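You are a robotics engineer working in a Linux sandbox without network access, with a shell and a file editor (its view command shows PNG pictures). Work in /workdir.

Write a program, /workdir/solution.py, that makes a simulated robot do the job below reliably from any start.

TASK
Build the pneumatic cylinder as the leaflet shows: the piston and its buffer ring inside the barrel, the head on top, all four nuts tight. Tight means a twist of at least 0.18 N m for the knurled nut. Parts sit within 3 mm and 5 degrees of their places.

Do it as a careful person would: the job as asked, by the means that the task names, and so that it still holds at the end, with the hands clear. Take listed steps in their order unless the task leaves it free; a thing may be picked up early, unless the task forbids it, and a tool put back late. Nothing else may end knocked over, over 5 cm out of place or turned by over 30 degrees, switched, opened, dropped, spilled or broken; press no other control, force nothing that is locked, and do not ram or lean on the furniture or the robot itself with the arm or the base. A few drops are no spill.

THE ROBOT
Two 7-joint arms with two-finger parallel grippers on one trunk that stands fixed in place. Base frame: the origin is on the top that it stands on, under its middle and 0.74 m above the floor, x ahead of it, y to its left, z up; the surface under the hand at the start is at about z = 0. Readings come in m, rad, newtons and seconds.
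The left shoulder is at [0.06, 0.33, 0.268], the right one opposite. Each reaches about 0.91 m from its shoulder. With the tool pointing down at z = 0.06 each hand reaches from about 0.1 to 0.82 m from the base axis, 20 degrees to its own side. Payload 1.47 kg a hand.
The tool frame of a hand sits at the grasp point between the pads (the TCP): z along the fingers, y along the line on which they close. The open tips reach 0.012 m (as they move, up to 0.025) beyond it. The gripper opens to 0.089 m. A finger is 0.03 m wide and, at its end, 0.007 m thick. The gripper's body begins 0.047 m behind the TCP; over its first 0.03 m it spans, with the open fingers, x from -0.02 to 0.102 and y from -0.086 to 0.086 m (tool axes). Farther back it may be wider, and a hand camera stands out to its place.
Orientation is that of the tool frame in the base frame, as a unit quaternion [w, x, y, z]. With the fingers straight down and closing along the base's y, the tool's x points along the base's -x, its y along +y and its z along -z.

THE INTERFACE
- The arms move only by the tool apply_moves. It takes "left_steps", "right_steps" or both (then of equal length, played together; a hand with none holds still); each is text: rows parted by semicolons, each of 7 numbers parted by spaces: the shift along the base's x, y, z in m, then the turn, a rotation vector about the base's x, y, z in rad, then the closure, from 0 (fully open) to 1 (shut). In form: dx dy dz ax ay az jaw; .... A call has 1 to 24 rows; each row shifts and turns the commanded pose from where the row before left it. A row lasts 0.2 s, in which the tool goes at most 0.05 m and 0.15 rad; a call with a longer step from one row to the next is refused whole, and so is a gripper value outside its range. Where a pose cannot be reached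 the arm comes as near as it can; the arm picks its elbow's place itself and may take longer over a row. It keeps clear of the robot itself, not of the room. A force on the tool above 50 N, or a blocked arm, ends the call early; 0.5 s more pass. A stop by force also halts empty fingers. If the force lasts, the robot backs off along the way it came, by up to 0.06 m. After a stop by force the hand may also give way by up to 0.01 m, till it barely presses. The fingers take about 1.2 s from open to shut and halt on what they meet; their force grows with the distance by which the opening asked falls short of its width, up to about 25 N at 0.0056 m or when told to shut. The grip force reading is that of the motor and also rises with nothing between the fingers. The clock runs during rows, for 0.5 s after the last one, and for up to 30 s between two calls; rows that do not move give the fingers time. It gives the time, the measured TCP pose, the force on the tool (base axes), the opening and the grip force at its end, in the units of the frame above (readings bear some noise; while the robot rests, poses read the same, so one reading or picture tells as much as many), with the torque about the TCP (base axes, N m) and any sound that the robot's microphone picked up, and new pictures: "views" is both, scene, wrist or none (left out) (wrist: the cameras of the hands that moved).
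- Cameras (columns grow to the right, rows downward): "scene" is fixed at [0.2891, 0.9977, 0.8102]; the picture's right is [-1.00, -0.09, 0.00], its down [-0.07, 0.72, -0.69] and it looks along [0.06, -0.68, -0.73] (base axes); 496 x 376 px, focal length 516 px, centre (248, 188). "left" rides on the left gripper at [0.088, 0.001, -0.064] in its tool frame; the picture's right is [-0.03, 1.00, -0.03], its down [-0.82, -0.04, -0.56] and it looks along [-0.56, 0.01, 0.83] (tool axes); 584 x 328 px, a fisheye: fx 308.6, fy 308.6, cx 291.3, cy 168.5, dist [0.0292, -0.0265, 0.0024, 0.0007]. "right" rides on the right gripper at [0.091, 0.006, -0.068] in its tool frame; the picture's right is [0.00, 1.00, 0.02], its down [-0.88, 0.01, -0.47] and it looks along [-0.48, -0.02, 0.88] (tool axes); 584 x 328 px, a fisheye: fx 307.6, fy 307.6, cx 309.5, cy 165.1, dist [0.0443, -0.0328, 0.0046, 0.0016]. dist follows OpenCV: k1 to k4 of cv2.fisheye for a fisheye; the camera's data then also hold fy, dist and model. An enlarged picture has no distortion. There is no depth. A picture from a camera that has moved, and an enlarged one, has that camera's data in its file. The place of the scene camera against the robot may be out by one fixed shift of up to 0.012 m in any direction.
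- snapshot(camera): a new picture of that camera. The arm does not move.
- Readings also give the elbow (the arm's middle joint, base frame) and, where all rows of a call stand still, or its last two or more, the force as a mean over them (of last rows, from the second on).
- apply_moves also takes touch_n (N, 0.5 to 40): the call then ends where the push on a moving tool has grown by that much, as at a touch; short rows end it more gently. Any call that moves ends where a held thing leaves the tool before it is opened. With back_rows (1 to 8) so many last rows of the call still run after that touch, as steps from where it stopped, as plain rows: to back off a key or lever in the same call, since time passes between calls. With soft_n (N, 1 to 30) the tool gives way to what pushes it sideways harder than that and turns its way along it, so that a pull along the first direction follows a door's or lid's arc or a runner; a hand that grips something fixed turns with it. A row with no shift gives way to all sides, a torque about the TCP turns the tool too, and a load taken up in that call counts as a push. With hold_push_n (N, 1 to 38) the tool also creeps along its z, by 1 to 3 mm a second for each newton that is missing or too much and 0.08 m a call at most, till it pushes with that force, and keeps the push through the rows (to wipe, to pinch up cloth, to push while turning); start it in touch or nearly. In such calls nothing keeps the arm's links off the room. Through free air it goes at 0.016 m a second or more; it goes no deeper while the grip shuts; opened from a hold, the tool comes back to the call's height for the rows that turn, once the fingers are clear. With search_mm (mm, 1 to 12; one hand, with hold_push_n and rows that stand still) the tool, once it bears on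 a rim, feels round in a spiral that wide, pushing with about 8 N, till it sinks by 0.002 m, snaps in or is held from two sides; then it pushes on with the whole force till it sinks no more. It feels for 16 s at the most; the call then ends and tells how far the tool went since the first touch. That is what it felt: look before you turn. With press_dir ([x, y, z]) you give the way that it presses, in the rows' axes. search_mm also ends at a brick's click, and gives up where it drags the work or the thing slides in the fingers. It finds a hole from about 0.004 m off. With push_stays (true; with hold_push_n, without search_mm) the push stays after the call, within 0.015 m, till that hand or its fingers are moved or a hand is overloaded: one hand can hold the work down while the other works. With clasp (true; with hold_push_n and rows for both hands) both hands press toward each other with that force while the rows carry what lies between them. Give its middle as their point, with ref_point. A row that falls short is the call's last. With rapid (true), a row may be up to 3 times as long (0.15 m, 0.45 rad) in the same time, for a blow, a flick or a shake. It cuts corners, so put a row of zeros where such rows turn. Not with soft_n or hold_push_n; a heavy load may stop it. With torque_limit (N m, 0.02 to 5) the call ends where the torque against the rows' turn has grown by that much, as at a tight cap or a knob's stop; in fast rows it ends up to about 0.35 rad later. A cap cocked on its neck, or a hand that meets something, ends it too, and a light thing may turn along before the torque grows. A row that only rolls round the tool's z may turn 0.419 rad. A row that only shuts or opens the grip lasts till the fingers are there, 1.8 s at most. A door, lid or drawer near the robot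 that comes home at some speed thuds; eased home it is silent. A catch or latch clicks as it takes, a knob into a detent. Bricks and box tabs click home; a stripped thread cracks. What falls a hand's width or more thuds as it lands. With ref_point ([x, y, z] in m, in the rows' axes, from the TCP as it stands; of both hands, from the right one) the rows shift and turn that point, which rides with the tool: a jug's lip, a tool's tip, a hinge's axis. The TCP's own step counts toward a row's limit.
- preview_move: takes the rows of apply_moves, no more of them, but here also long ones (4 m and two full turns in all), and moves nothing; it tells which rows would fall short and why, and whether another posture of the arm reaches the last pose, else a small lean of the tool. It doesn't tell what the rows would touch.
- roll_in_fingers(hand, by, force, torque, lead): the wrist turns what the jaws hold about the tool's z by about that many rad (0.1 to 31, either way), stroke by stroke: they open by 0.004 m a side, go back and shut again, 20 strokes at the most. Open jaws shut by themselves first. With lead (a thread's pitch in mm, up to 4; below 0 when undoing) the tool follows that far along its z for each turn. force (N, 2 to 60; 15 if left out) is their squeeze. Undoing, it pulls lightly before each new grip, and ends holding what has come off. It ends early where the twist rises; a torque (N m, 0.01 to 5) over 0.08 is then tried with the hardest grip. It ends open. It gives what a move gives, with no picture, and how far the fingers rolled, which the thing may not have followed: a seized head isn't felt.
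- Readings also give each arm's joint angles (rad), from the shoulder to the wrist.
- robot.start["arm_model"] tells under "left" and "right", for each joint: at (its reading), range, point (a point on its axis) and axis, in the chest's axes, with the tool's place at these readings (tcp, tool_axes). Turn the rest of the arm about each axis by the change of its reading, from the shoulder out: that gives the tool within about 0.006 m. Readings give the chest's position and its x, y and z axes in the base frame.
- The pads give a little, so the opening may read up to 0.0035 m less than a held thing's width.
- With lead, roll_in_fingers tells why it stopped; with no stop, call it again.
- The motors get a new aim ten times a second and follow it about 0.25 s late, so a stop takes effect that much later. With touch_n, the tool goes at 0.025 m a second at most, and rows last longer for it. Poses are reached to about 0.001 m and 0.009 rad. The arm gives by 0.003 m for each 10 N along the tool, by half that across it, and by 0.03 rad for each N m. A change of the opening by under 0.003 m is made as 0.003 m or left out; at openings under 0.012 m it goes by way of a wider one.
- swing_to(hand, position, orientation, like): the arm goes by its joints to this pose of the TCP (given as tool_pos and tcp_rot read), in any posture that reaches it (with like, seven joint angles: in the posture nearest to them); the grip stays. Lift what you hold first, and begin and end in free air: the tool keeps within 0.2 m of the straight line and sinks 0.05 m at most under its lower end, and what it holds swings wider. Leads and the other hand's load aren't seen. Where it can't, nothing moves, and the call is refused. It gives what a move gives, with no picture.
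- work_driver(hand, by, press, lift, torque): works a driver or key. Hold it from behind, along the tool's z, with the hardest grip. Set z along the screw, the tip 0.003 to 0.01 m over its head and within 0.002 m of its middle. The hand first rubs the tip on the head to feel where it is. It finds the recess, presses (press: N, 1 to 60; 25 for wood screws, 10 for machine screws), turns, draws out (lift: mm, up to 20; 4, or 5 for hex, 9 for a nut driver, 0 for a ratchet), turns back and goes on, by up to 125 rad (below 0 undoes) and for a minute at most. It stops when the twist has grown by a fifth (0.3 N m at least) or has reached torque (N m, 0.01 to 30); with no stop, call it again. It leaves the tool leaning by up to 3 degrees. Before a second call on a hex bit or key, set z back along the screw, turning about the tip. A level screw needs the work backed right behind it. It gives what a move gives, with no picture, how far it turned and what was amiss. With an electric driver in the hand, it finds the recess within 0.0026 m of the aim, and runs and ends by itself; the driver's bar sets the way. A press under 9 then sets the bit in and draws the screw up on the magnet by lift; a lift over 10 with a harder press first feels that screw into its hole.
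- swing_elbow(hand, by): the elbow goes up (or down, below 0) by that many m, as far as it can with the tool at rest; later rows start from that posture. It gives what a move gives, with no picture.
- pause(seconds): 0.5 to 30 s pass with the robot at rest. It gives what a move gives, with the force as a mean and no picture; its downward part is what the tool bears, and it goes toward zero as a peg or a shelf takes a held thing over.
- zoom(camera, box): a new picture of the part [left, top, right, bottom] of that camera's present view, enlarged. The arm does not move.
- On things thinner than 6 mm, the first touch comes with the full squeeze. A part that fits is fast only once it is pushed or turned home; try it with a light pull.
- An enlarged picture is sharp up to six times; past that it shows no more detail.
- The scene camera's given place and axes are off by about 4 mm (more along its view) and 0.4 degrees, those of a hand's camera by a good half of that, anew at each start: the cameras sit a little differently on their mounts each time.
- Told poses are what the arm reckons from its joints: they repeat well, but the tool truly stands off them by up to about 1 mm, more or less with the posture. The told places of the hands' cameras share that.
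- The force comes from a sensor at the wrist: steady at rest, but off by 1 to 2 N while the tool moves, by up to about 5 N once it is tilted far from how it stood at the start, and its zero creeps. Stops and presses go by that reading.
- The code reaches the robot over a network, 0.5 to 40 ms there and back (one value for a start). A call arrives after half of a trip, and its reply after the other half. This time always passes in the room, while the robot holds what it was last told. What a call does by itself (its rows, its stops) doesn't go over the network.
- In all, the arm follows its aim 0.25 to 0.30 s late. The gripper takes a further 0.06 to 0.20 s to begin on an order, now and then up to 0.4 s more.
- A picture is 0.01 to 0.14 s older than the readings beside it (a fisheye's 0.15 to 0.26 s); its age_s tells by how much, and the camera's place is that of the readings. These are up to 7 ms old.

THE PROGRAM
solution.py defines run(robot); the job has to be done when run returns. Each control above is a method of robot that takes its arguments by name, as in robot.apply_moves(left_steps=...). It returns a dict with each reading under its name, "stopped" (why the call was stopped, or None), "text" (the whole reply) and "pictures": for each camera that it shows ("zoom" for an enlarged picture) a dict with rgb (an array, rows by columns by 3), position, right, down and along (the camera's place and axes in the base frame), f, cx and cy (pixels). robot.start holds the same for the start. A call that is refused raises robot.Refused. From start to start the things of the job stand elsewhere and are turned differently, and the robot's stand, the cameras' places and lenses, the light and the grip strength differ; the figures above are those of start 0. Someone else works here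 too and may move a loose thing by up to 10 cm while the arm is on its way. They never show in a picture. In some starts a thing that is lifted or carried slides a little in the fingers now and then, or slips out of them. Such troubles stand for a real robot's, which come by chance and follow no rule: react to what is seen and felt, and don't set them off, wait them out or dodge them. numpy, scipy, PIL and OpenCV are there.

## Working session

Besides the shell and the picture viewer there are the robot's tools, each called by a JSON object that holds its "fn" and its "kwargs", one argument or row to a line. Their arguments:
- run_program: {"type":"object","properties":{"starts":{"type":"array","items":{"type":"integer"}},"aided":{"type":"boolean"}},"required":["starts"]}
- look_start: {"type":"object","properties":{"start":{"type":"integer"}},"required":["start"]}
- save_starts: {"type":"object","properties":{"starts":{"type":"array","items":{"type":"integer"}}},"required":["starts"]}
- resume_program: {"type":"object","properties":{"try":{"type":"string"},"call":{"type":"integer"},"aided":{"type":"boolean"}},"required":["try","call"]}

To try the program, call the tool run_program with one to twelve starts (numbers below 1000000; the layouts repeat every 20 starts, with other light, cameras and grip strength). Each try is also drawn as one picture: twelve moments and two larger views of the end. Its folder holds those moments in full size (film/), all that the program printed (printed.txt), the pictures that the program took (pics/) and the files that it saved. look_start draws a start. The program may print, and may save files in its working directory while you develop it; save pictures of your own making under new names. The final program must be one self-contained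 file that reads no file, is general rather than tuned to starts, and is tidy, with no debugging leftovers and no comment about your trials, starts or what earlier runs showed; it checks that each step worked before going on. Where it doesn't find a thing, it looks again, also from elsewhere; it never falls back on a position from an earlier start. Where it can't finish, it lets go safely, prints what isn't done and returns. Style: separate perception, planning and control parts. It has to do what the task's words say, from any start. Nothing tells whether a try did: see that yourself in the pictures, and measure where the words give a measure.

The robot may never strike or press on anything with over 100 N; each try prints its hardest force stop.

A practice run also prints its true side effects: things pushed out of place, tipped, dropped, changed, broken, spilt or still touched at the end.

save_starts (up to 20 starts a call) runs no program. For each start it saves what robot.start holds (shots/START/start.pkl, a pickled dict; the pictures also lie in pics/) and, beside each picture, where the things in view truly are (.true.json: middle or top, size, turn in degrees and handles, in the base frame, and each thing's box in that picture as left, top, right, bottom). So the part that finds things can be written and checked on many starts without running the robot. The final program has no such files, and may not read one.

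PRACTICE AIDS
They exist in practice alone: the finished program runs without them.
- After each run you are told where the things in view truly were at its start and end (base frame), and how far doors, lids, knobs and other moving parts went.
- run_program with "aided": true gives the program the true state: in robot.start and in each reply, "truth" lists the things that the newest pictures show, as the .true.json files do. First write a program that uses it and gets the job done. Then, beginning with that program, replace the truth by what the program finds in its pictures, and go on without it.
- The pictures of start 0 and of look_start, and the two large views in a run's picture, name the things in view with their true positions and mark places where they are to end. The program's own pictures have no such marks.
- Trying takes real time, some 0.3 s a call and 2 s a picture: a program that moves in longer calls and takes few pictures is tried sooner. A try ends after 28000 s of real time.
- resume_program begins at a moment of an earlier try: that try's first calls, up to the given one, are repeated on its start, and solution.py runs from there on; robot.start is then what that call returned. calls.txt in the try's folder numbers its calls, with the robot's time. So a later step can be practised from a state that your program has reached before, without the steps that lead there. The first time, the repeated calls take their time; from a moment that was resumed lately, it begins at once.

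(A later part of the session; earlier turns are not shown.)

```bash
cd /workdir; ls dev dev/src runs | head -120; wc -l dev/src/*.py; cat dev/src/a_geometry.py dev/src/b_models.py
```

```text
dev:
ba.pkl
ba.py
build.py
ctx.sh
ed.py
fing.py
held.py
heldall.py
layouts.pkl
load.py
m1.py
m2.py
m3.py
meas.py
p1.py
p2.py
p3.py
p4.py
p5.py
p6.py
p7.py
p8.py
plan.py
plib.py
rep.py
src
state.py
stats.py
surv.py
wrap.py

dev/src:
a_geometry.py
b_models.py
c_vision.py
d_search.py
e_planning.py
f_control.py
g_job.py

runs:
002_start6
003_start0
005_start0
006_start0
007_start0
008_start0
009_start0
010_start0
011_start0
012_start1
012_start6
012_start7
012_start9
013_start0
014_start100
014_start101
014_start104
014_start105
014_start108
014_start109
014_start111
014_start112
014_start114
014_start116
014_start117
014_start118
015_start0
015_start18
016_start4
016_start9
017_start9
018_start0
018_start1
018_start2
018_start3
018_start4
018_start5
019_start1
019_start10
019_start2
019_start6
019_start7
019_start8
020_start2
021_start8
022_start1
022_start11
022_start12
022_start13
022_start14
022_start15
022_start2
022_start8
023_start1
023_start11
023_start12
023_start13
023_start2
023_start8
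024_start13
025_start13
  207 dev/src/a_geometry.py
  169 dev/src/b_models.py
  239 dev/src/c_vision.py
  292 dev/src/d_search.py
  262 dev/src/e_planning.py
  197 dev/src/f_control.py
  391 dev/src/g_job.py
 1757 total
"""Builds the pneumatic cylinder: barrel, piston, buffer ring, head and four tight nuts.

The file has five parts: geometry and models, perception, planning, control, and the job.
Lengths are in metres and angles in radians, except in the part drawings (millimetres).
"""
import itertools
from collections import namedtuple
from functools import cached_property, lru_cache

import cv2
import numpy as np
from scipy.ndimage import maximum_filter1d
from scipy.spatial.transform import Rotation

# ======================================================================================
# Geometry
# ======================================================================================

MM = 1e-3
X, Y, Z = np.eye(3)


def rotation(vector):
    return cv2.Rodrigues(np.asarray(vector, float))[0]


def rotation_vector(matrix):
    return Rotation.from_matrix(matrix).as_rotvec()


def norm(vectors):
    return np.sqrt(np.square(vectors).sum(-1))


def unit(vectors):
    return vectors / np.maximum(norm(vectors), 1e-12)[..., None]


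def wrap(angle, period=2 * np.pi):
    return (angle + period / 2) % period - period / 2


def bearing(vector):
    return np.arctan2(vector[..., 1], vector[..., 0])


def level(angle):
    """The horizontal unit vector with this bearing."""
    return np.stack([np.cos(angle), np.sin(angle), 0 * angle], -1)


def swing(source, target):
    """The shortest rotation that takes one unit vector to another."""
    axis = np.cross(source, target)
    return rotation(unit(axis) * np.arctan2(norm(axis), source @ target))


class Pose:
    """A rigid placement; calling it maps points from its frame to the parent frame."""

    def __init__(self, p=(0, 0, 0), R=None):
        self.p = np.asarray(p, float)
        self.R = np.eye(3) if R is None else R

    def __call__(self, points):
        return np.asarray(points) @ self.R.T + self.p

    def __matmul__(self, other):
        return Pose(self(other.p), self.R @ other.R)

    def local(self, points):
        return (points - self.p) @ self.R

    def inverse(self):
        return Pose(-self.p @ self.R, self.R.T)

    def shifted(self, offset):
        return Pose(self.p + offset, self.R)

    def turned(self, matrix, pivot):
        return Pose(pivot + matrix @ (self.p - pivot), matrix @ self.R)

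    @property
    def axis(self):
        return self.R[:, 2]


def slab_span(origin, rays, half):
    """Where rays enter and leave the space between two parallel planes."""
    inverse = 1 / np.where(abs(rays) < 1e-9, 1e-9, rays)
    return -origin * inverse - half * abs(inverse), -origin * inverse + half * abs(inverse)


def tube_span(origin, rays, radius):
    """Where rays enter and leave an endless cylinder round the z axis."""
    square = np.maximum(rays[:, 0] ** 2 + rays[:, 1] ** 2, 1e-12)
    middle = -(rays[:, :2] @ origin[:2]) / square
    spread = middle ** 2 - (origin[:2] @ origin[:2] - radius ** 2) / square
    half = np.sign(spread) * np.sqrt(abs(spread))
    return middle - half, middle + half


class Solid:
    """A box, or a cylinder along its own z that may have a bore."""

    def __init__(self, pose, half, paint=None, is_round=False, bore=0.0):
        self.pose, self.half = pose, np.asarray(half, float)
        self.paint, self.is_round, self.bore = paint, is_round, bore

    def placed(self, pose, scale=1.0):
        return Solid(pose @ Pose(self.pose.p * scale, self.pose.R), self.half * scale,
                     self.paint, self.is_round, self.bore * scale)

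    def distance(self, points):
        """Signed distance of points from the surface, with the bore filled in."""
        local = self.pose.local(points)
        if self.is_round:
            excess = np.stack([np.hypot(local[..., 0], local[..., 1]), abs(local[..., 2])], -1)
            excess = excess - self.half[1:]
        else:
            excess = abs(local) - self.half
        return norm(np.maximum(excess, 0)) + np.minimum(excess.max(-1), 0)

    def hit(self, eye, rays):
        """The rays that meet the solid, how far they go, and how much the surface faces up.

        The wall of the bore is given as facing down, since little light gets there.
        """
        origin, rays = self.pose.local(eye), rays @ self.pose.R
        spans = [slab_span(origin[2], rays[:, 2], self.half[2])]
        if self.is_round:
            spans.append(tube_span(origin, rays, self.half[0]))
        else:
            spans += [slab_span(origin[k], rays[:, k], self.half[k]) for k in (1, 0)]
        entries, exits = np.array(spans).transpose(1, 0, 2)
        near, far = entries.max(0), exits.min(0)
        index = np.flatnonzero((near < far) & (near > 0))
        near, far, rays, face = near[index], far[index], rays[index], entries[:, index].argmax(0)
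        up = self.pose.R[2]
        facing = -np.sign(rays[np.arange(len(index)), 2 - face]) * up[2 - face]
        if self.is_round:
            radial = (origin[:2] + near[:, None] * rays[:, :2]) / self.half[0]
            facing = np.where(face == 0, facing, radial @ up[:2])
        if self.bore:
            opens, closes = tube_span(origin, rays, self.bore)
            within = (opens < near) & (near < closes)
            near, facing = np.where(within, closes, near), np.where(within, -1.0, facing)
        solid = near < far
        return index[solid], near[solid], facing[solid]

    def outline(self, eye, spacing):
        """Points along the edges and the contour as seen from the eye, with their tangents."""
        curves, lines = [], []
        if self.is_round:
            for radius, end in itertools.product(filter(None, (self.half[0], self.bore)), (-1, 1)):
                count = int(np.clip(2 * np.pi * radius / spacing, 12, 80))
                angles = np.arange(count) * 2 * np.pi / count
                curves.append((radius * level(angles) + end * self.half[2] * Z,
                               level(angles + np.pi / 2)))
            origin = self.pose.local(eye)
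            if norm(origin[:2]) > self.half[0]:
                graze = np.arccos(self.half[0] / norm(origin[:2]))
                lines = [(self.half[0] * level(bearing(origin) + side * graze), 2)
                         for side in (-1, 1)]
        else:
            lines = [(np.insert(signs, k, 0) * self.half, k)
                     for k in range(3) for signs in itertools.product((-1, 1), repeat=2)]
        for middle, k in lines:
            count = int(min(2 * self.half[k] / spacing + 0.5, 40))
            along = np.tile(np.eye(3)[k], (count, 1))
            steps = (2 * np.arange(count) + 1 - count) / max(count, 1) * self.half[k]
            curves.append((middle + along * steps[:, None], along))
        points, tangents = (np.concatenate(column) for column in zip(*curves))
        return self.pose(points), tangents @ self.pose.R.T

    def surface(self, spacing):
        """Points spread over the outer surface."""
        axes = [np.linspace(-1, 1, int(np.ceil(2 * half / spacing)) + 1) for half in self.half]
        if self.is_round:
            axes[:2] = [np.linspace(-1, 1, max(len(axes[0]), 4) | 1)] * 2
        grid = np.stack(np.meshgrid(*axes), -1).reshape(-1, 3)
        grid = grid[abs(grid).max(1) == 1]
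        if self.is_round:
            grid[:, :2] = unit(grid[:, :2]) * abs(grid[:, :2]).max(1, keepdims=True)
        return self.pose(grid * self.half)


def box(xs, ys, zs, paint=None):
    """A box between the given bounds, in millimetres."""
    low, high = np.sort([xs, ys, zs]).T * MM
    return Solid(Pose((low + high) / 2), (high - low) / 2, paint)


def disc(radius, zs, paint=None, bore=0.0, at=(0, 0)):
    """An upright cylinder between two heights, in millimetres."""
    return Solid(Pose(np.array([*at, np.mean(zs)]) * MM),
                 np.array([radius, radius, np.ptp(zs) / 2]) * MM, paint, True, bore * MM)


def strut(start, end, radius, paint=None):
    """A cylinder between two points, in metres."""
    start, end = np.asarray(start, float), np.asarray(end, float)
    axis = unit(end - start) * (1 if end[2] >= start[2] else -1)
    return Solid(Pose((start + end) / 2, swing(Z, axis)), (radius, radius, norm(end - start) / 2),
                 paint, True)


# ======================================================================================
# Models of the parts, the bench and the robot
# ======================================================================================

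# A paint is a colour facing up and a colour facing sideways, as multiples of the bench's RGB.
BLUE = np.array([[0.50, 0.92, 1.35], [0.32, 0.52, 0.78]])
BRASS = np.array([[1.70, 1.38, 0.60], [0.95, 0.70, 0.32]])
RED = np.array([[1.30, 0.45, 0.40], [0.95, 0.30, 0.25]])
BLACK = np.array([[0.40, 0.40, 0.40], [0.28, 0.28, 0.28]])
METAL = np.array([[1.60, 1.52, 1.45], [0.85, 0.85, 0.85]])
BEVEL = np.array([[0.95, 0.92, 0.88], [0.85, 0.85, 0.85]])
STEEL = BEVEL[[1, 1]]
PAPER = np.array([[1.25, 1.15, 1.08], [1.20, 1.10, 1.03]])
GLASS = np.array([[0.70, 0.88, 0.84], [0.40, 0.58, 0.53]])
GLASS_COVER = 0.4

CORNERS = np.array([(1, 1), (-1, 1), (-1, -1), (1, -1)])
ROD_PLACES = 27.0 * CORNERS
ROD_TOP = 111.3

# The parts at nominal size, each upright with its foot at the origin.
SHAPES = {
    "base": [box((-36, 36), (-36, 36), (0, 22), BLUE),
             box((-58, 58), (-29.7, 29.7), (0, 5), METAL),
             box((-8, 8), (-55, 55), (3, 19)),
             disc(19.6, (22, 26), BEVEL), disc(17.6, (26, 28), METAL),
             *[disc(3.5, (5, 5.02), BLACK, at=place) for place in CORNERS * (48, 18)],
             *[disc(3, (22, ROD_TOP - 1), BEVEL, at=place) for place in ROD_PLACES],
             *[disc(2, (ROD_TOP - 1, ROD_TOP), METAL, at=place) for place in ROD_PLACES]],
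    "barrel": [disc(24, (0, 70), GLASS, bore=20.5)],
    "piston": [disc(19.6, (0, 5), BRASS), disc(19.6, (5, 11), BLACK),
               disc(19.6, (11, 14.8), BRASS[[1, 1]]), disc(18.3, (14.8, 16), BRASS),
               disc(6, (16, 102), STEEL), disc(4, (102, 104), METAL)],
    "ring": [disc(15, (0.6, 13.4), RED, bore=6.6)],
    "head": [disc(19.6, (0, 5)), box((-36, 36), (-36, 36), (5, 17), BLUE),
             *[disc(3.7, (17, 17.02), BLACK * 0.6, at=place) for place in ROD_PLACES],
             disc(14, (17, 30), np.array([BEVEL[0], BLUE[0] * 0.85]), bore=6.5),
             disc(13, (30, 31), METAL, bore=6.8)],
    "nut": [disc(8, (0, 14), BLACK, bore=3.4), disc(12.8, (14, 24.6), BLACK, bore=3.6)],
    "leaflet": [box((-210, 210), (0, 192), (0, 5), PAPER),
                box((-210, 210), (0, 3), (0, 299), PAPER).placed(
                    Pose(6 * MM * Z, rotation(-np.pi / 6 * X))),
                *[box((x - 3, x + 3), (150, 192), (0, 220)) for x in (-147, 147)]],
}
# Where the parts sit in the base's frame, in the leaflet's order.
SEATS = (("barrel", (0, 0, 22)), ("piston", (0, 0, 28)), ("ring", (0, 0, 44)), ("head", (0, 0, 87)),
         *(("nut", (x, y, 104)) for x, y in ROD_PLACES))
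# The bench's back rail, in the frame of the leaflet, which stands roughly parallel to it.
RAIL = [box((-900, 900), (0, 500), (0, 105)).placed(Pose(0.21 * Y, rotation(skew * Z)))
        for skew in (-0.14, 0.14)]
# The stand between the arms, and the arms' columns, in the base frame.
TRUNK = [disc(52, (0, 55)), box((-95, 75), (-32, 32), (55, 110)),
         strut((0, 0, 0.1), (-0.2, 0, 0.7), 0.028),
         *[solid for y in (330, -330) for solid in (
             disc(64, (0, 15), at=(60, y)), disc(52, (15, 190), at=(60, y)),
             box((-20, 140), (y - 72, y + 72), (-9, 1)))]]
SIDES = {"left": 1, "right": -1}
OTHER = {"left": "right", "right": "left"}
SHOULDERS = {hand: np.array([0.06, 0.33 * side, 0.268]) for hand, side in SIDES.items()}
UPPER_ARM, FOREARM, HAND_LENGTH, WRIST_OFFSET = 0.2977, 0.351, 0.247, 0.076
FULL_GAP = 0.089


@lru_cache(None)
def drawing(kind, fitted):
    """The solids of a shape with the parts that are fitted to it, and points on their surface."""
    solids = SHAPES[kind] + [solid.placed(Pose(np.array(place) * MM))
                             for part, place in fitted for solid in SHAPES[part]]
    return solids, np.concatenate([solid.surface(0.014) for solid in solids])


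class Thing:
    """One of the SHAPES at a pose and a scale; the base also lists its filled SEATS."""

    def __init__(self, kind, pose, scale, fitted=()):
        self.kind, self.pose, self.scale, self.fitted = kind, pose, scale, fitted
        self.shape, hull = drawing(kind, fitted)
        self.points = pose(hull * scale)
        self.centre = pose((hull.min(0) + hull.max(0)) / 2 * scale)
        self.radius = norm(self.points - self.centre).max()
        self.tilt = np.arccos(np.clip(pose.axis[2], -1, 1))

    def at(self, pose, scale=None):
        return Thing(self.kind, pose, scale or self.scale, self.fitted)

    def shifted(self, offset):
        return self.at(self.pose.shifted(offset))

    def resting_on(self, height):
        return self.shifted((height - self.points[:, 2].min()) * Z)

    def point(self, x=0.0, y=0.0, z=0.0):
        """A point of the drawing, in the frame that the thing stands in."""
        return self.pose(np.array([x, y, z]) * MM * self.scale)

    def seated(self, seat):
        """The part of a seat, as it sits on this base."""
        return Thing(seat[0], Pose(self.point(*seat[1]), self.pose.R), self.scale)

    @cached_property
    def solids(self):
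        return [solid.placed(self.pose, self.scale) for solid in self.shape]


def solids_of(things):
    return [solid for thing in things for solid in thing.solids]


def fingertip(gap):
    """How far the tips reach beyond the TCP; the fingers swing on parallel links."""
    return np.sqrt(0.055 ** 2 - (0.0355 - (FULL_GAP - gap) / 2) ** 2) - 0.030


def finger_solids(gap):
    """Boxes round both fingers and their links, in the tool frame."""
    tip, inner = fingertip(gap) / MM, gap / 2 / MM
    return [box((-half, half), (side * (inner + near), side * min(inner + far, 87)),
                (tip - top, tip - foot))
            for side in (1, -1) for half, near, far, top, foot in (
                (13.5, 0, 7, 3, 0), (16.5, 0, 7, 42, 3), (9.5, 7, 12.5, 42, 4),
                (14, 1, 20, 56, 35), (13, 10, 32, 65, 44 + 0.16 * inner),
                (8, 20, 50, 95, 52 + 0.4 * inner))]


def hand_solids(gap):
    """The whole gripper with its camera and the last link of the arm, in the tool frame."""
    return finger_solids(gap) + [
        box((-25, 34), (-52, 52), (-80, -46)), box((-38, 41), (-52, 52), (-175, -80)),
        box((-57, -38), (-25, 25), (-118, -78)), disc(40, (-275, -175)),
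        box((78, 114), (-20, 20), (-100, -61)), strut((0.04, 0, -0.12), (0.085, 0, -0.088), 0.008)]


def pad_solids(gap):
    """The exact outline of the fingers' ends, with their rounded corners, in the tool frame."""
    tip, inner, paint = fingertip(gap) / MM, gap / 2 / MM, BLACK[[1, 1]]
    solids = []
    for side in (1, -1):
        for half, near, far, end, corner in ((14.9, 0.3, 2.6, tip - 1.15, 3.7),
                                             (16.4, 2.6, 6.9, tip + 0.8, 6.15)):
            ys = side * (inner + near), side * (inner + far)
            solids += [box((-half, half), ys, (tip - 36, end - corner), paint),
                       box((corner - half, half - corner), ys, (tip - 36, end), paint)]
            solids += [strut(*[np.array([x, y, end - corner]) * MM for y in ys], corner * MM, paint)
                       for x in (corner - half, half - corner)]
        solids += [box((-half, half), (side * (inner + near), side * (inner + 14)), (tip - 60, end))
                   for half, near, end in ((18, -1, tip - 28), (10, 7, tip))]
    return solids


def arm_joints(hand, places, axes):
    """Roughly where the elbow and the wrist are, for tool places and tool axes."""
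    shoulder = SHOULDERS[hand]
    flange = places - HAND_LENGTH * axes
    outward = level(bearing(flange - shoulder))
    wrist = flange - WRIST_OFFSET * unit(outward - (outward * axes).sum(-1, keepdims=True) * axes)
    span = np.clip(norm(wrist - shoulder), 0.06, UPPER_ARM + FOREARM - MM)[..., None]
    line = unit(wrist - shoulder)
    along = (span ** 2 + UPPER_ARM ** 2 - FOREARM ** 2) / (2 * span)
    above = unit(np.cross(line, np.cross(Z, outward)))
    return shoulder + along * line + np.sqrt(UPPER_ARM ** 2 - along ** 2) * above, wrist


def link_solids(hand, pose):
    elbow, wrist = arm_joints(hand, pose.p, pose.axis)
    chain = [SHOULDERS[hand] - 0.1 * Z, SHOULDERS[hand], elbow, wrist, pose(-HAND_LENGTH * Z)]
    return [strut(start - 0.04 * unit(end - start), end + 0.04 * unit(end - start), radius)
            for start, end, radius in zip(chain, chain[1:], (0.085, 0.075, 0.07, 0.05))]
```

```bash
cd /workdir; cat dev/src/c_vision.py
```

```text
# ======================================================================================
# Perception
# ======================================================================================

# Brightness and two colour differences; colour counts for more, as shading doesn't change it.
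FEATURES = np.array([[1 / 3, 1 / 3, 1 / 3], [1.2, 0, -1.2], [-0.75, 1.5, -0.75]], np.float32)
TINTS = ("blue", "red", "brass", "dark", "bright", "glass")


def ramp(values, zero, one):
    return np.clip((values - zero) / (one - zero), 0, 1)


def chroma(colour):
    """Logarithms of red over green and of blue over green."""
    red, green, blue = np.moveaxis(np.log(colour + 0.05), -1, 0)
    return red - green, blue - green


def tints(colour):
    """How well colours, relative to the bench's, fit each of the TINTS."""
    red, blue = chroma(colour)
    light = colour.mean(-1)
    grey = ramp(np.hypot(red, blue), 0.35, 0.2)
    return np.stack([
        ramp(blue - red, 0.25, 0.55),
        ramp(red + 0.5 * np.minimum(blue, 0), 0.3, 0.55),
        ramp(-blue, 0.17, 0.35) * ramp(red, 0.0, 0.06) * ramp(red, 0.7, 0.5),
        ramp(light, 0.7, 0.5) * grey,
        ramp(light, 1.1, 1.4) * grey * 0.7,
        ramp(-red, 0.015, 0.05) * ramp(-red, 0.25, 0.15) * ramp(abs(blue + 0.02), 0.1, 0.05)
        * ramp(light, 0.45, 0.6)], -1).astype(np.float32)


def render(eye, rays, solids):
    """Depth and expected colour along rays; the colour is NaN where the paint isn't known."""
    depth, colour = np.full(len(rays), np.inf), np.ones((len(rays), 3))
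    for solid in sorted(solids, key=lambda solid: solid.paint is GLASS):
        offset = solid.pose.p - eye
        clear = offset @ offset - solid.half @ solid.half
        aimed = np.flatnonzero(rays @ offset > (np.sqrt(clear) if clear > 0 else -np.inf))
        if not len(aimed):
            continue
        index, reach, facing = solid.hit(eye, rays[aimed])
        front = reach < depth[aimed[index]]
        index, reach, facing = aimed[index[front]], reach[front], facing[front, None]
        shade = np.nan
        if solid.paint is not None:
            lit, dim = solid.paint
            shade = dim + np.where(facing > 0, lit - dim, -0.5 * dim) * facing ** 2
        if solid.paint is GLASS:
            colour[index] += GLASS_COVER * (np.maximum(shade, dim) - colour[index])
        else:
            depth[index], colour[index] = reach, shade
    return depth, colour


def sample(image, pixels):
    """Interpolated values of an image at a 2D array of pixel positions; zero outside."""
    values = cv2.remap(image, (pixels - 0.5).astype(np.float32), None, cv2.INTER_LINEAR)
    return values.reshape(pixels.shape[:2] + image.shape[2:])


class Camera:
    """A pinhole or fisheye camera whose pose has the axes right, down and along."""

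    def __init__(self, data, pose):
        self.pose, self.focal = pose, data["f"]
        self.middle = np.array([data["cx"], data["cy"]])
        self.size = np.array(data["rgb"].shape[1::-1])
        self.distortion = data.get("dist")

    def bend(self, angle):
        if self.distortion is None:
            return np.tan(np.minimum(angle, 1.5))
        return angle * np.polyval([*self.distortion[::-1], 1], np.minimum(angle, 1.5) ** 2)

    def project(self, points):
        local = self.pose.local(points)
        angle = np.arctan2(norm(local[..., :2]), local[..., 2])
        return self.middle + self.focal * unit(local[..., :2]) * self.bend(angle)[..., None]

    def rays(self, pixels):
        offset = (pixels - self.middle) / self.focal
        table = np.linspace(0, 1.4, 300)
        angle = np.interp(norm(offset), self.bend(table), table)[..., None]
        return np.concatenate([unit(offset) * np.sin(angle), np.cos(angle)], -1) @ self.pose.R.T

    def frames(self, points, border=3):
        pixels = self.project(points)
        return ((pixels > border) & (pixels < self.size - border)).all(-1)


def told_pose(data):
    left, _, right = np.linalg.svd(np.stack([data["right"], data["down"], data["along"]], 1))
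    return Pose(data["position"], left @ right)


class Picture(Camera):
    """A picture, with the solids of the robot that may stand in its way."""

    def __init__(self, data, pose, robot_solids):
        super().__init__(data, pose)
        self.rgb, self.robot_solids = data["rgb"], robot_solids
        self.blurred = {}

    def open_share(self, solids, stride=4):
        """An image that is 1 where none of the solids, nor the robot, is in view, else 0."""
        columns, rows = self.size // stride
        pixels = (np.stack(np.meshgrid(np.arange(columns), np.arange(rows)), -1) + 0.5) * stride
        depth, _ = render(self.pose.p, self.rays(pixels).reshape(-1, 3), solids + self.robot_solids)
        free = cv2.erode(np.isinf(depth).reshape(rows, columns).astype(np.float32), None)
        return cv2.resize(free, tuple(map(int, self.size)))

    @cached_property
    def colour(self):
        """The picture divided by the colour of the bench, which is its commonest grey."""
        rgb = cv2.GaussianBlur(self.rgb.astype(np.float32), (0, 0), 0.8)
        logs = np.log(rgb[::5, ::5][self.open_share([], 8)[::5, ::5] > 0.5] + 1)
        greys = logs[(np.ptp(logs, axis=1) < 0.42) & (logs.mean(1) > 4.0)]
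        if len(greys) < 50:
            return rgb / 130
        spread = np.column_stack([greys.mean(1) / 0.25, np.diff(greys, axis=1) / 0.03])
        trials = spread[::len(spread) // 50]
        near = norm(spread - trials[:, None]) < 1
        coolness = 0.03 * trials[:, 1:].sum(1)
        return rgb / np.exp(greys[near[np.argmax(near.sum(1) * np.exp(10 * coolness))]].mean(0))

    @cached_property
    def tints(self):
        return tints(cv2.GaussianBlur(self.colour, (0, 0), 0.8))

    @cached_property
    def bare(self):
        """Where the picture shows the bench itself."""
        return ramp(np.hypot(*chroma(self.colour)), 0.08, 0.04) * ramp(self.colour.mean(-1), 0.4, 0.55)

    def features(self, blur):
        if blur not in self.blurred:
            image = self.colour @ FEATURES.T
            self.blurred[blur] = cv2.GaussianBlur(image, (0, 0), blur) if blur else image
        return self.blurred[blur]


class EdgeMatch:
    """The visible edges of some solids, each matched to the nearest fitting step in a picture."""

    def __init__(self, picture, solids, others, reach):
        eye = picture.pose.p
        extent = max(norm(solid.half) for solid in solids)
        outlines = [solid.outline(eye, extent / 18) for solid in solids if solid.paint is not None]
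        points, tangents = (np.concatenate(column) for column in zip(*outlines))
        across = unit(np.cross(points - eye, tangents)) * 0.15 * MM
        depth, colour = render(eye, unit(np.concatenate([points + across, points - across]) - eye),
                               solids + others + picture.robot_solids)
        steps = np.subtract(*np.split(colour, 2)) @ FEATURES.T
        keep = ((np.maximum(*np.split(depth, 2)) > norm(points - eye) - MM)
                & (norm(np.nan_to_num(steps)) > 0.08) & picture.frames(points))
        self.eye, self.points = eye, points[keep]
        self.pixel = norm(solids[0].pose.p - eye) / picture.focal
        self.worth = np.minimum(norm(steps[keep]) / 0.4, 1)
        self.normals, self.strength = np.zeros((0, 3)), np.zeros(0)
        if keep.any():
            pixels, self.strength = self.search(picture, tangents[keep], across[keep], steps[keep],
                                                max(reach / self.pixel, 2.5))
            self.normals = unit(np.cross(picture.rays(pixels), tangents[keep]))

    def search(self, picture, tangents, across, steps, reach):
        pixels = picture.project(self.points)
        along = unit(picture.project(self.points + 0.1 * MM * tangents) - pixels)
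        normal = along[:, ::-1] * (1, -1)
        normal *= np.sign(((picture.project(self.points + across) - pixels) * normal).sum(1))[:, None]
        pitch = max(reach / 10, 0.5)
        half = int(reach / pitch) + 1
        offsets = np.arange(-half - 3, half + 4) * pitch
        line = pixels[:, None] + normal[:, None] * offsets[:, None]
        image = picture.features(int(pitch))
        profile = sum(sample(image, line + along[:, None] * k * (pitch + 1)) for k in (-1, 0, 1)) / 3
        profile = (profile * (steps / np.square(steps).sum(1)[:, None])[:, None]).sum(2)
        rise = (profile[:, 6:] + profile[:, 5:-1] - profile[:, 1:-5] - profile[:, :-6]) / 2
        before, here, after, offsets = rise[:, :-2], rise[:, 1:-1], rise[:, 2:], offsets[4:-4]
        strength = ramp(here, 0.08, 0.4) * ramp(here, 5, 3) * (here >= before) * (here > after)
        best = np.arange(len(pixels)), np.argmax(
            strength * np.sqrt(np.clip(here, 0, 1)) * np.exp(-0.5 * (offsets / reach) ** 2), 1)
        shift = (after - before)[best] / np.maximum(2 * (2 * here - before - after)[best], 1e-6)
        found = offsets[best[1]] + pitch * np.clip(shift, -0.5, 0.5)
        return pixels + normal * found[:, None], strength[best]

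    @property
    def misses(self):
        return ((self.points - self.eye) * self.normals).sum(1)

    @property
    def support(self):
        return self.worth @ (self.strength * ramp(abs(self.misses) / (0.3 * MM + self.pixel), 1.6, 0.8))


def freedom(shift, turn=(0, 0, 0), grow=0.0, axes=None):
    """The expected size of a fit's shifts and turns along the axes, and of its growth."""
    matrix = np.diag([*shift, *turn, grow])
    if axes is not None:
        matrix[:3], matrix[3:6] = axes @ matrix[:3], axes @ matrix[3:6]
    return matrix


def align(shape, pose, scale, pivot, pictures, others, play, reaches):
    """Fits a shape to the edges in the pictures.

    Gives its pose, its scale and the share of its edges that the pictures bear out.
    """
    total = np.zeros(7)
    for reach in reaches:
        solids = [solid.placed(pose, scale) for solid in shape]
        matches = [EdgeMatch(picture, solids, others, reach) for picture in pictures]
        points, normals, misses, weights, noise = (np.concatenate(column) for column in zip(*[
            (match.points, match.normals, match.misses, match.strength * match.worth,
             np.full(len(match.points), max(reach / 5, 0.4 * match.pixel))) for match in matches]))
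        slopes = np.column_stack([normals, np.cross(points - pivot, normals),
                                  ((points - pose.p) * normals).sum(1)]) @ play
        change = np.zeros(7)
        for _ in range(6):
            trust = 0.3 * weights / (noise ** 2 + (misses + slopes @ change) ** 2)
            change = -np.linalg.solve(slopes.T * trust @ slopes + np.eye(7),
                                      slopes.T @ (trust * misses) + total)
        total, move = total + change, play @ change
        pose = pose.turned(rotation(move[3:6]), pivot).shifted(move[:3])
        scale, pivot = scale * (1 + move[6]), pivot + move[:3]
    worth = sum(match.worth.sum() for match in matches)
    return pose, scale, sum(match.support for match in matches) / (worth + 5)


def refine(thing, pictures, others, play, reach=0.004, pivot=None):
    """The thing fitted to the pictures from a close guess, and how good the fit is."""
    pose, scale, quality = align(thing.shape, thing.pose, thing.scale,
                                 thing.centre if pivot is None else pivot, pictures, others, play,
                                 [*np.geomspace(reach, 0.8 * MM, 4), 0.8 * MM])
    return thing.at(pose, scale), quality
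```

```bash
cd /workdir; cat dev/src/d_search.py
```

```text
def mounting(told, pictures, gap):
    """The camera's true pose on the hand, from pictures of the fingers, and how good it is."""
    pose, _, quality = align(pad_solids(gap), Pose(), 1.0, told.p, pictures, [],
                             freedom((2 * MM,) * 3, (0.003,) * 3),
                             np.array([8, 6, 4, 2, 1, 0.6, 0.6]) * MM)
    return pose.inverse() @ told, quality


def plane_grid(xs, ys, cell):
    x, y = np.meshgrid(np.arange(*xs, cell), np.arange(*ys, cell), indexing="ij")
    return np.stack([x, y, 0 * x], -1)


def find_leaflet(pictures, bench):
    """The standing leaflet: the pose at which its board covers paper, not bench, in all views."""
    cell = 0.008
    grid = plane_grid((-0.2, 1.2), (-0.9, 0.9), cell)
    board = SHAPES["leaflet"][1]
    rungs = board.pose(np.linspace(-0.95, 0.8, 6)[:, None] * board.half[2] * Z)
    layers = np.zeros((len(rungs), *grid.shape[:2]), np.float32)
    for picture in pictures:
        red, blue = chroma(picture.colour)
        plain = ramp(np.hypot(red, blue), 0.35, 0.25) * ramp(picture.colour.mean(-1), 0.4, 0.6)
        paper = plain * (2 * ramp(red - blue, 0.03, 0.09) - 1) - ramp(-blue, 0.4, 0.6)
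        paper = cv2.GaussianBlur(paper * picture.open_share([]), (0, 0), 2)
        layers += [sample(paper, picture.project(grid + (bench + z) * Z)) for z in rungs[:, 2]]
    probes = [(k, x, rung[1], weight) for k, rung in enumerate(rungs) for x, weight
              in [(-0.225, -2), (0.225, -2), *((x, 1) for x in np.linspace(-0.2, 0.2, 7))]]
    probes += [(0, x, y, weight) for x in np.linspace(-0.2, 0.2, 7)
               for y, weight in ((-0.015, -2), (0.08, 1), (0.16, 1))]
    margin = 40
    rows, columns = np.array(grid.shape[:2]) - 2 * margin

    def fit(scale):
        best = -np.inf, None
        for yaw in np.radians(np.arange(-180, 1, 3)):
            turn, score = rotation(yaw * Z), 0
            for k, x, y, weight in probes:
                i, j = margin + np.round(turn[:2, :2] @ (x * scale, y) / cell).astype(int)
                score = score + weight * layers[k, i:i + rows, j:j + columns]
            if score.max() > best[0]:
                i, j = np.unravel_index(score.argmax(), score.shape)
                best = score.max(), Pose(grid[i + margin, j + margin] + bench * Z, turn)
        leaflet = Thing("leaflet", best[1], scale)
        for reach in (0.02, 0.01):
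            leaflet, quality = refine(leaflet, pictures, [],
                                      freedom((0.01, 0.01, 0.005), (0, 0, 0.05), 0.04), reach)
        return leaflet, quality

    return max(map(fit, np.linspace(0.91, 1.09, 5)), key=lambda entry: entry[1])


# For each part: its tint, the height and radius of a patch of that tint (mm), and the
# tilts at which it can rest, with the turn after which it then looks the same (degrees).
LOOKS = {
    "base": ("blue", 18, 42, [(0, 180)]),
    "head": ("blue", 15, 42, [(0, 90), (180, 90), (90, 360), (147.5, 360)]),
    "piston": ("brass", 15, 18, [(0, 0), (99, 360)]),
    "ring": ("red", 11, 15, [(0, 0), (90, 180)]),
    "nut": ("dark", 17, 13, [(0, 0), (180, 0), (90, 360), (70.5, 360)]),
    "barrel": ("glass", 32, 26, [(0, 0), (90, 180)]),
}
COUNTS = {kind: 4 if kind == "nut" else 1 for kind in LOOKS}
PLAUSIBLE, CERTAIN = 0.5, 0.78


def marker_height(part):
    """The height of the part's patch of tint; on a closed cylinder that is the head."""
    return 100 if SEATS[3] in part.fitted else LOOKS[part.kind][1]


def spots(part, pictures, masks, grid):
    """Places on the grid where a patch of the part's tint stands out from the bench, best first."""
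    tint, _, radius, _ = LOOKS[part.kind]
    grid = grid + marker_height(part) * MM * Z
    seen, tinted, bare = sum(
        np.array([sample(mask * layer, picture.project(grid))
                  for layer in (1, picture.tints[..., TINTS.index(tint)], picture.bare)])
        for picture, mask in zip(pictures, masks))
    radius = radius * MM * part.scale / (grid[1, 0, 0] - grid[0, 0, 0])
    span = np.arange(-int(2.8 * radius), int(2.8 * radius) + 1)
    distance = np.hypot(*np.meshgrid(span, span)) / radius

    def share(layer, near, far):
        zone = ((distance >= near) & (distance < far)).astype(np.float32)
        return cv2.filter2D(layer, -1, zone) / (cv2.filter2D(seen, -1, zone) + zone.sum() / 4)

    response = share(tinted, 0, 1) - 0.7 * share(tinted, 1.35, 1.8)
    response *= ramp(share(bare, 1.5, 2.8), 0.15, 0.4)
    peaks = (response > 0.12) & (response == cv2.dilate(response, (distance < 1.2).astype(np.uint8)))
    return grid[peaks][np.argsort(-response[peaks])]


class Patch:
    """The tints that a picture shows round a point, on a small grid of rays, to try poses on."""

    def __init__(self, picture, centre, radius, reach, others, cells=20):
        self.eye, self.cell = picture.pose.p, radius / cells
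        self.slack = int(np.ceil(reach / self.cell))
        self.axes = (swing(picture.pose.axis, unit(centre - self.eye)) @ picture.pose.R)[:, :2].T
        span = np.arange(-cells - self.slack, cells + self.slack + 1) * self.cell
        points = centre + np.stack(np.meshgrid(span, span), -1) @ self.axes
        depth, colour = render(self.eye, unit(points - self.eye).reshape(-1, 3),
                               others + picture.robot_solids)
        self.inner = (slice(self.slack, self.slack + 2 * cells + 1),) * 2
        self.rays = unit(points[self.inner] - self.eye)
        self.seen = sample(picture.tints, picture.project(points))
        unknown = np.isnan(colour[:, 0]) | (depth < norm(centre - self.eye))
        self.open = (picture.frames(points) & ~unknown.reshape(points.shape[:2])).astype(np.float32)
        self.behind = tints(np.nan_to_num(colour, nan=1.0)).reshape(self.seen.shape)
        self.baseline = self.open * (self.behind * (2 * self.seen - self.behind)).sum(-1)
        self.seen *= self.open[..., None]

    def expected(self, thing):
        _, colour = render(self.eye, self.rays.reshape(-1, 3), thing.solids)
        colour = np.nan_to_num(colour, nan=1.0).reshape(self.rays.shape)
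        return tints(colour), (colour != 1).any(-1).astype(np.float32)

    def best_shift(self, thing):
        """How much of the patch the thing explains at best, and its shift across the view."""
        expected, cover = self.expected(thing)
        pairs = [(self.open, -np.square(expected).sum(-1)), (self.baseline, -cover)]
        pairs += [(self.seen[..., k], 2 * expected[..., k])
                  for k in range(len(TINTS)) if expected[..., k].any()]
        gain = sum(cv2.matchTemplate(image, template, cv2.TM_CCORR) for image, template in pairs)
        _, best, _, place = cv2.minMaxLoc(gain)
        return best, (np.array(place) - self.slack) * self.cell @ self.axes

    def overlap(self, thing):
        """Areas of the thing's tint: seen where expected, either of the two, in view, in all."""
        expected, cover = self.expected(thing)
        k = TINTS.index(LOOKS[thing.kind][0])
        visible = expected[..., k] * self.open[self.inner]
        rim = cv2.dilate(cover, None, iterations=4) * (self.behind[self.inner][..., k] < 0.3)
        seen = self.seen[self.inner][..., k] * np.maximum(cover, rim)
        return np.sum([np.minimum(seen, visible), np.maximum(seen, visible), visible,
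                       expected[..., k]], (1, 2)) + 1e-6


def tint_match(thing, pictures, others):
    """How well the thing's tint is where it should be, and how many views' worth can be seen."""
    shared, either, visible, whole = sum(
        Patch(picture, thing.centre, 1.2 * thing.radius, 0, others).overlap(thing)
        for picture in pictures)
    return shared / (either + 0.03 * whole), visible / whole * len(pictures)


def confirm(thing, pictures, others, reach=0.004, grow=0.0):
    """A resting thing fitted from a close guess, and how well edges and tints bear it out."""
    rock = 0.02 if thing.tilt > 0.1 else 0
    play = freedom((0.005, 0.005, 0.4 * MM + 0.1 * grow), (rock, rock, 0.15), grow)
    thing, quality = refine(thing, pictures, others, play, reach)
    return thing, np.sqrt(quality * tint_match(thing, pictures, others)[0])


def recognise(part, spot, pictures, others, bench, grow=0.0):
    """The resting pose of a part near a spot that fits the pictures best, and how well."""
    best = part, 0.0
    for tilt, period in LOOKS[part.kind][3]:
        guesses = []
        for yaw in np.radians(np.arange(0, period or 1, 10 if part.radius > 0.03 else 20)):
            guess = part.at(Pose(R=rotation(yaw * Z) @ rotation(np.radians(tilt) * Y)))
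            guesses.append(guess.shifted(spot - guess.point(z=marker_height(part))).resting_on(bench))
        centre = np.mean([guess.centre for guess in guesses], 0)
        radius = part.radius + norm(guesses[0].centre - centre)
        patch = Patch(pictures[0], centre, radius, 0.008 + part.radius / 4, others,
                      int(np.clip(radius / (2.5 * MM), 14, 32)))
        (_, shift), guess = max(((patch.best_shift(guess), guess) for guess in guesses),
                                key=lambda entry: entry[0][0])
        ray = centre + shift - patch.eye
        thing, score = confirm(guess.shifted(shift - ray * shift[2] / ray[2]), pictures, others,
                               0.003 + part.radius / 20, grow)
        if score > best[1] + (0.04 if tilt and best[0].tilt < 0.1 else 0):
            best = thing, score
        if best[1] > CERTAIN:
            break
    return best


def clear_views(place, pictures, masks):
    """The few pictures that show a place best."""
    ring = place + 0.025 * level(np.arange(8) * np.pi / 4)
    merits = [sample(mask, picture.project(ring[None])).mean() ** 2 / norm(place - picture.pose.p)
              for picture, mask in zip(pictures, masks)]
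    return [pictures[k] for k in np.argsort(merits)[::-1][:3] if merits[k] >= 0.4 * max(merits)]


def locate_held(thing, tool, grip_point, picture, others):
    """A held thing as it is now; it is taken to have slid or swung only if that fits clearly better."""
    fits = [refine(thing, [picture], others, freedom((0.4 * MM,) * 3, (0.004,) * 3), MM, grip_point)]
    if fits[0][1] < 0.72:
        play = freedom((0.004, 0.4 * MM, 0.004), (0.004, 0.12, 0.08), axes=tool.R)
        patch = Patch(picture, thing.centre, 1.3 * thing.radius, 0.014, others, 28)
        guesses = [thing, thing.shifted(-0.004 * Z)]
        for angle in np.radians([0, -10, 10, -22, 22]):
            guess = thing.at(thing.pose.turned(rotation(angle * tool.R[:, 1]), grip_point))
            shift = patch.best_shift(guess)[1]
            guesses.append(guess.shifted(shift - (shift @ tool.R[:, 1]) * tool.R[:, 1]))
        fits += [refine(guess, [picture], others, play, 0.003, grip_point) for guess in guesses]
    return max(fits, key=lambda fit: fit[1] + 0.1 * (fit is fits[0]))


class Scene:
    """What is known of the bench: its height, the leaflet, and the parts that are not in a hand."""

    def __init__(self):
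        self.bench, self.scale, self.sized = 0.0, 1.0, False
        self.leaflet = None
        self.things = []
        self.fitted = ()
        self.in_hand = None

    @property
    def furniture(self):
        if not self.leaflet:
            return []
        solids = self.leaflet.solids + [solid.placed(self.leaflet.pose) for solid in RAIL]
        return [Solid(solid.pose, solid.half + 0.004) for solid in solids]

    @property
    def base(self):
        return next(iter(self.of_kind("base")), None)

    def of_kind(self, kind):
        return [thing for thing in self.things if thing.kind == kind]

    def missing(self, kind):
        elsewhere = [part for part, _ in self.fitted] + [self.in_hand]
        return COUNTS[kind] - len(self.of_kind(kind)) - elsewhere.count(kind)

    def surroundings(self, thing=None):
        return self.furniture + solids_of(other for other in self.things if other is not thing)

    def replace(self, old, new):
        self.things = [thing for thing in self.things if thing is not old] + ([new] if new else [])
        return new

    def fit_part(self, seat):
        self.fitted += (seat,)
        self.replace(self.base, Thing("base", self.base.pose, self.scale, self.fitted))

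    def gauge(self, pictures, reach):
        """Takes the bench's height and the kit's size from several views of the base."""
        base, quality = refine(self.base, pictures, self.surroundings(self.base),
                               freedom((0.005,) * 3, (0, 0, 0.05), 0.03), reach)
        if quality > PLAUSIBLE:
            self.replace(self.base, base)
            self.bench, self.scale, self.sized = base.pose.p[2], base.scale, True
            self.things = [thing.at(thing.pose, self.scale).resting_on(self.bench)
                           for thing in self.things]
        return quality > PLAUSIBLE

    def update(self, pictures, keep=None):
        """Checks the known things that the pictures show, and looks for those that are missing."""
        masks = [picture.open_share(self.furniture) for picture in pictures]
        for thing in [thing for thing in self.things if thing is not keep]:
            self.replace(thing, self.recheck(thing, clear_views(thing.centre, pictures, masks)))
        for kind in COUNTS:
            if self.missing(kind):
                self.search(kind, pictures, masks)
            if self.base and not self.sized:
                self.gauge(pictures, 0.005)

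    def recheck(self, thing, views):
        others = self.surroundings(thing)
        match, visible = tint_match(thing, views, others)
        if visible < 0.7 or norm(thing.centre - views[0].pose.p) > 0.6:
            return thing
        if match < 0.12:
            return None
        found, score = confirm(thing, views, others)
        if score < PLAUSIBLE + 0.1:
            found, score = recognise(thing, thing.point(z=marker_height(thing)), views, others,
                                     self.bench)
        return found if score > PLAUSIBLE else thing

    def search(self, kind, pictures, masks):
        part = Thing(kind, Pose(), self.scale, self.fitted if kind == "base" else ())
        grid = plane_grid((-0.12, 0.85), (-0.85, 0.85), 0.004) + self.bench * Z
        known = [thing for thing in self.things if LOOKS[thing.kind][0] == LOOKS[kind][0]]
        places = [spot for spot in spots(part, pictures, masks, grid)
                  if all(norm((spot - thing.centre)[:2]) > 0.02 for thing in known)]
        finds = [recognise(part, spot, clear_views(spot, pictures, masks), self.surroundings(),
                           self.bench, 0.0 if self.sized else 0.05)
                 for spot in places[:self.missing(kind) + 3]]
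        for thing, score in sorted(finds, key=lambda entry: -entry[1]):
            overlaps = any(solid.distance(thing.points).min() < -0.005
                           for solid in solids_of(self.things))
            if self.missing(kind) and not overlaps and score > PLAUSIBLE + 0.1 * (thing.tilt > 0.1):
                self.things.append(thing)
```

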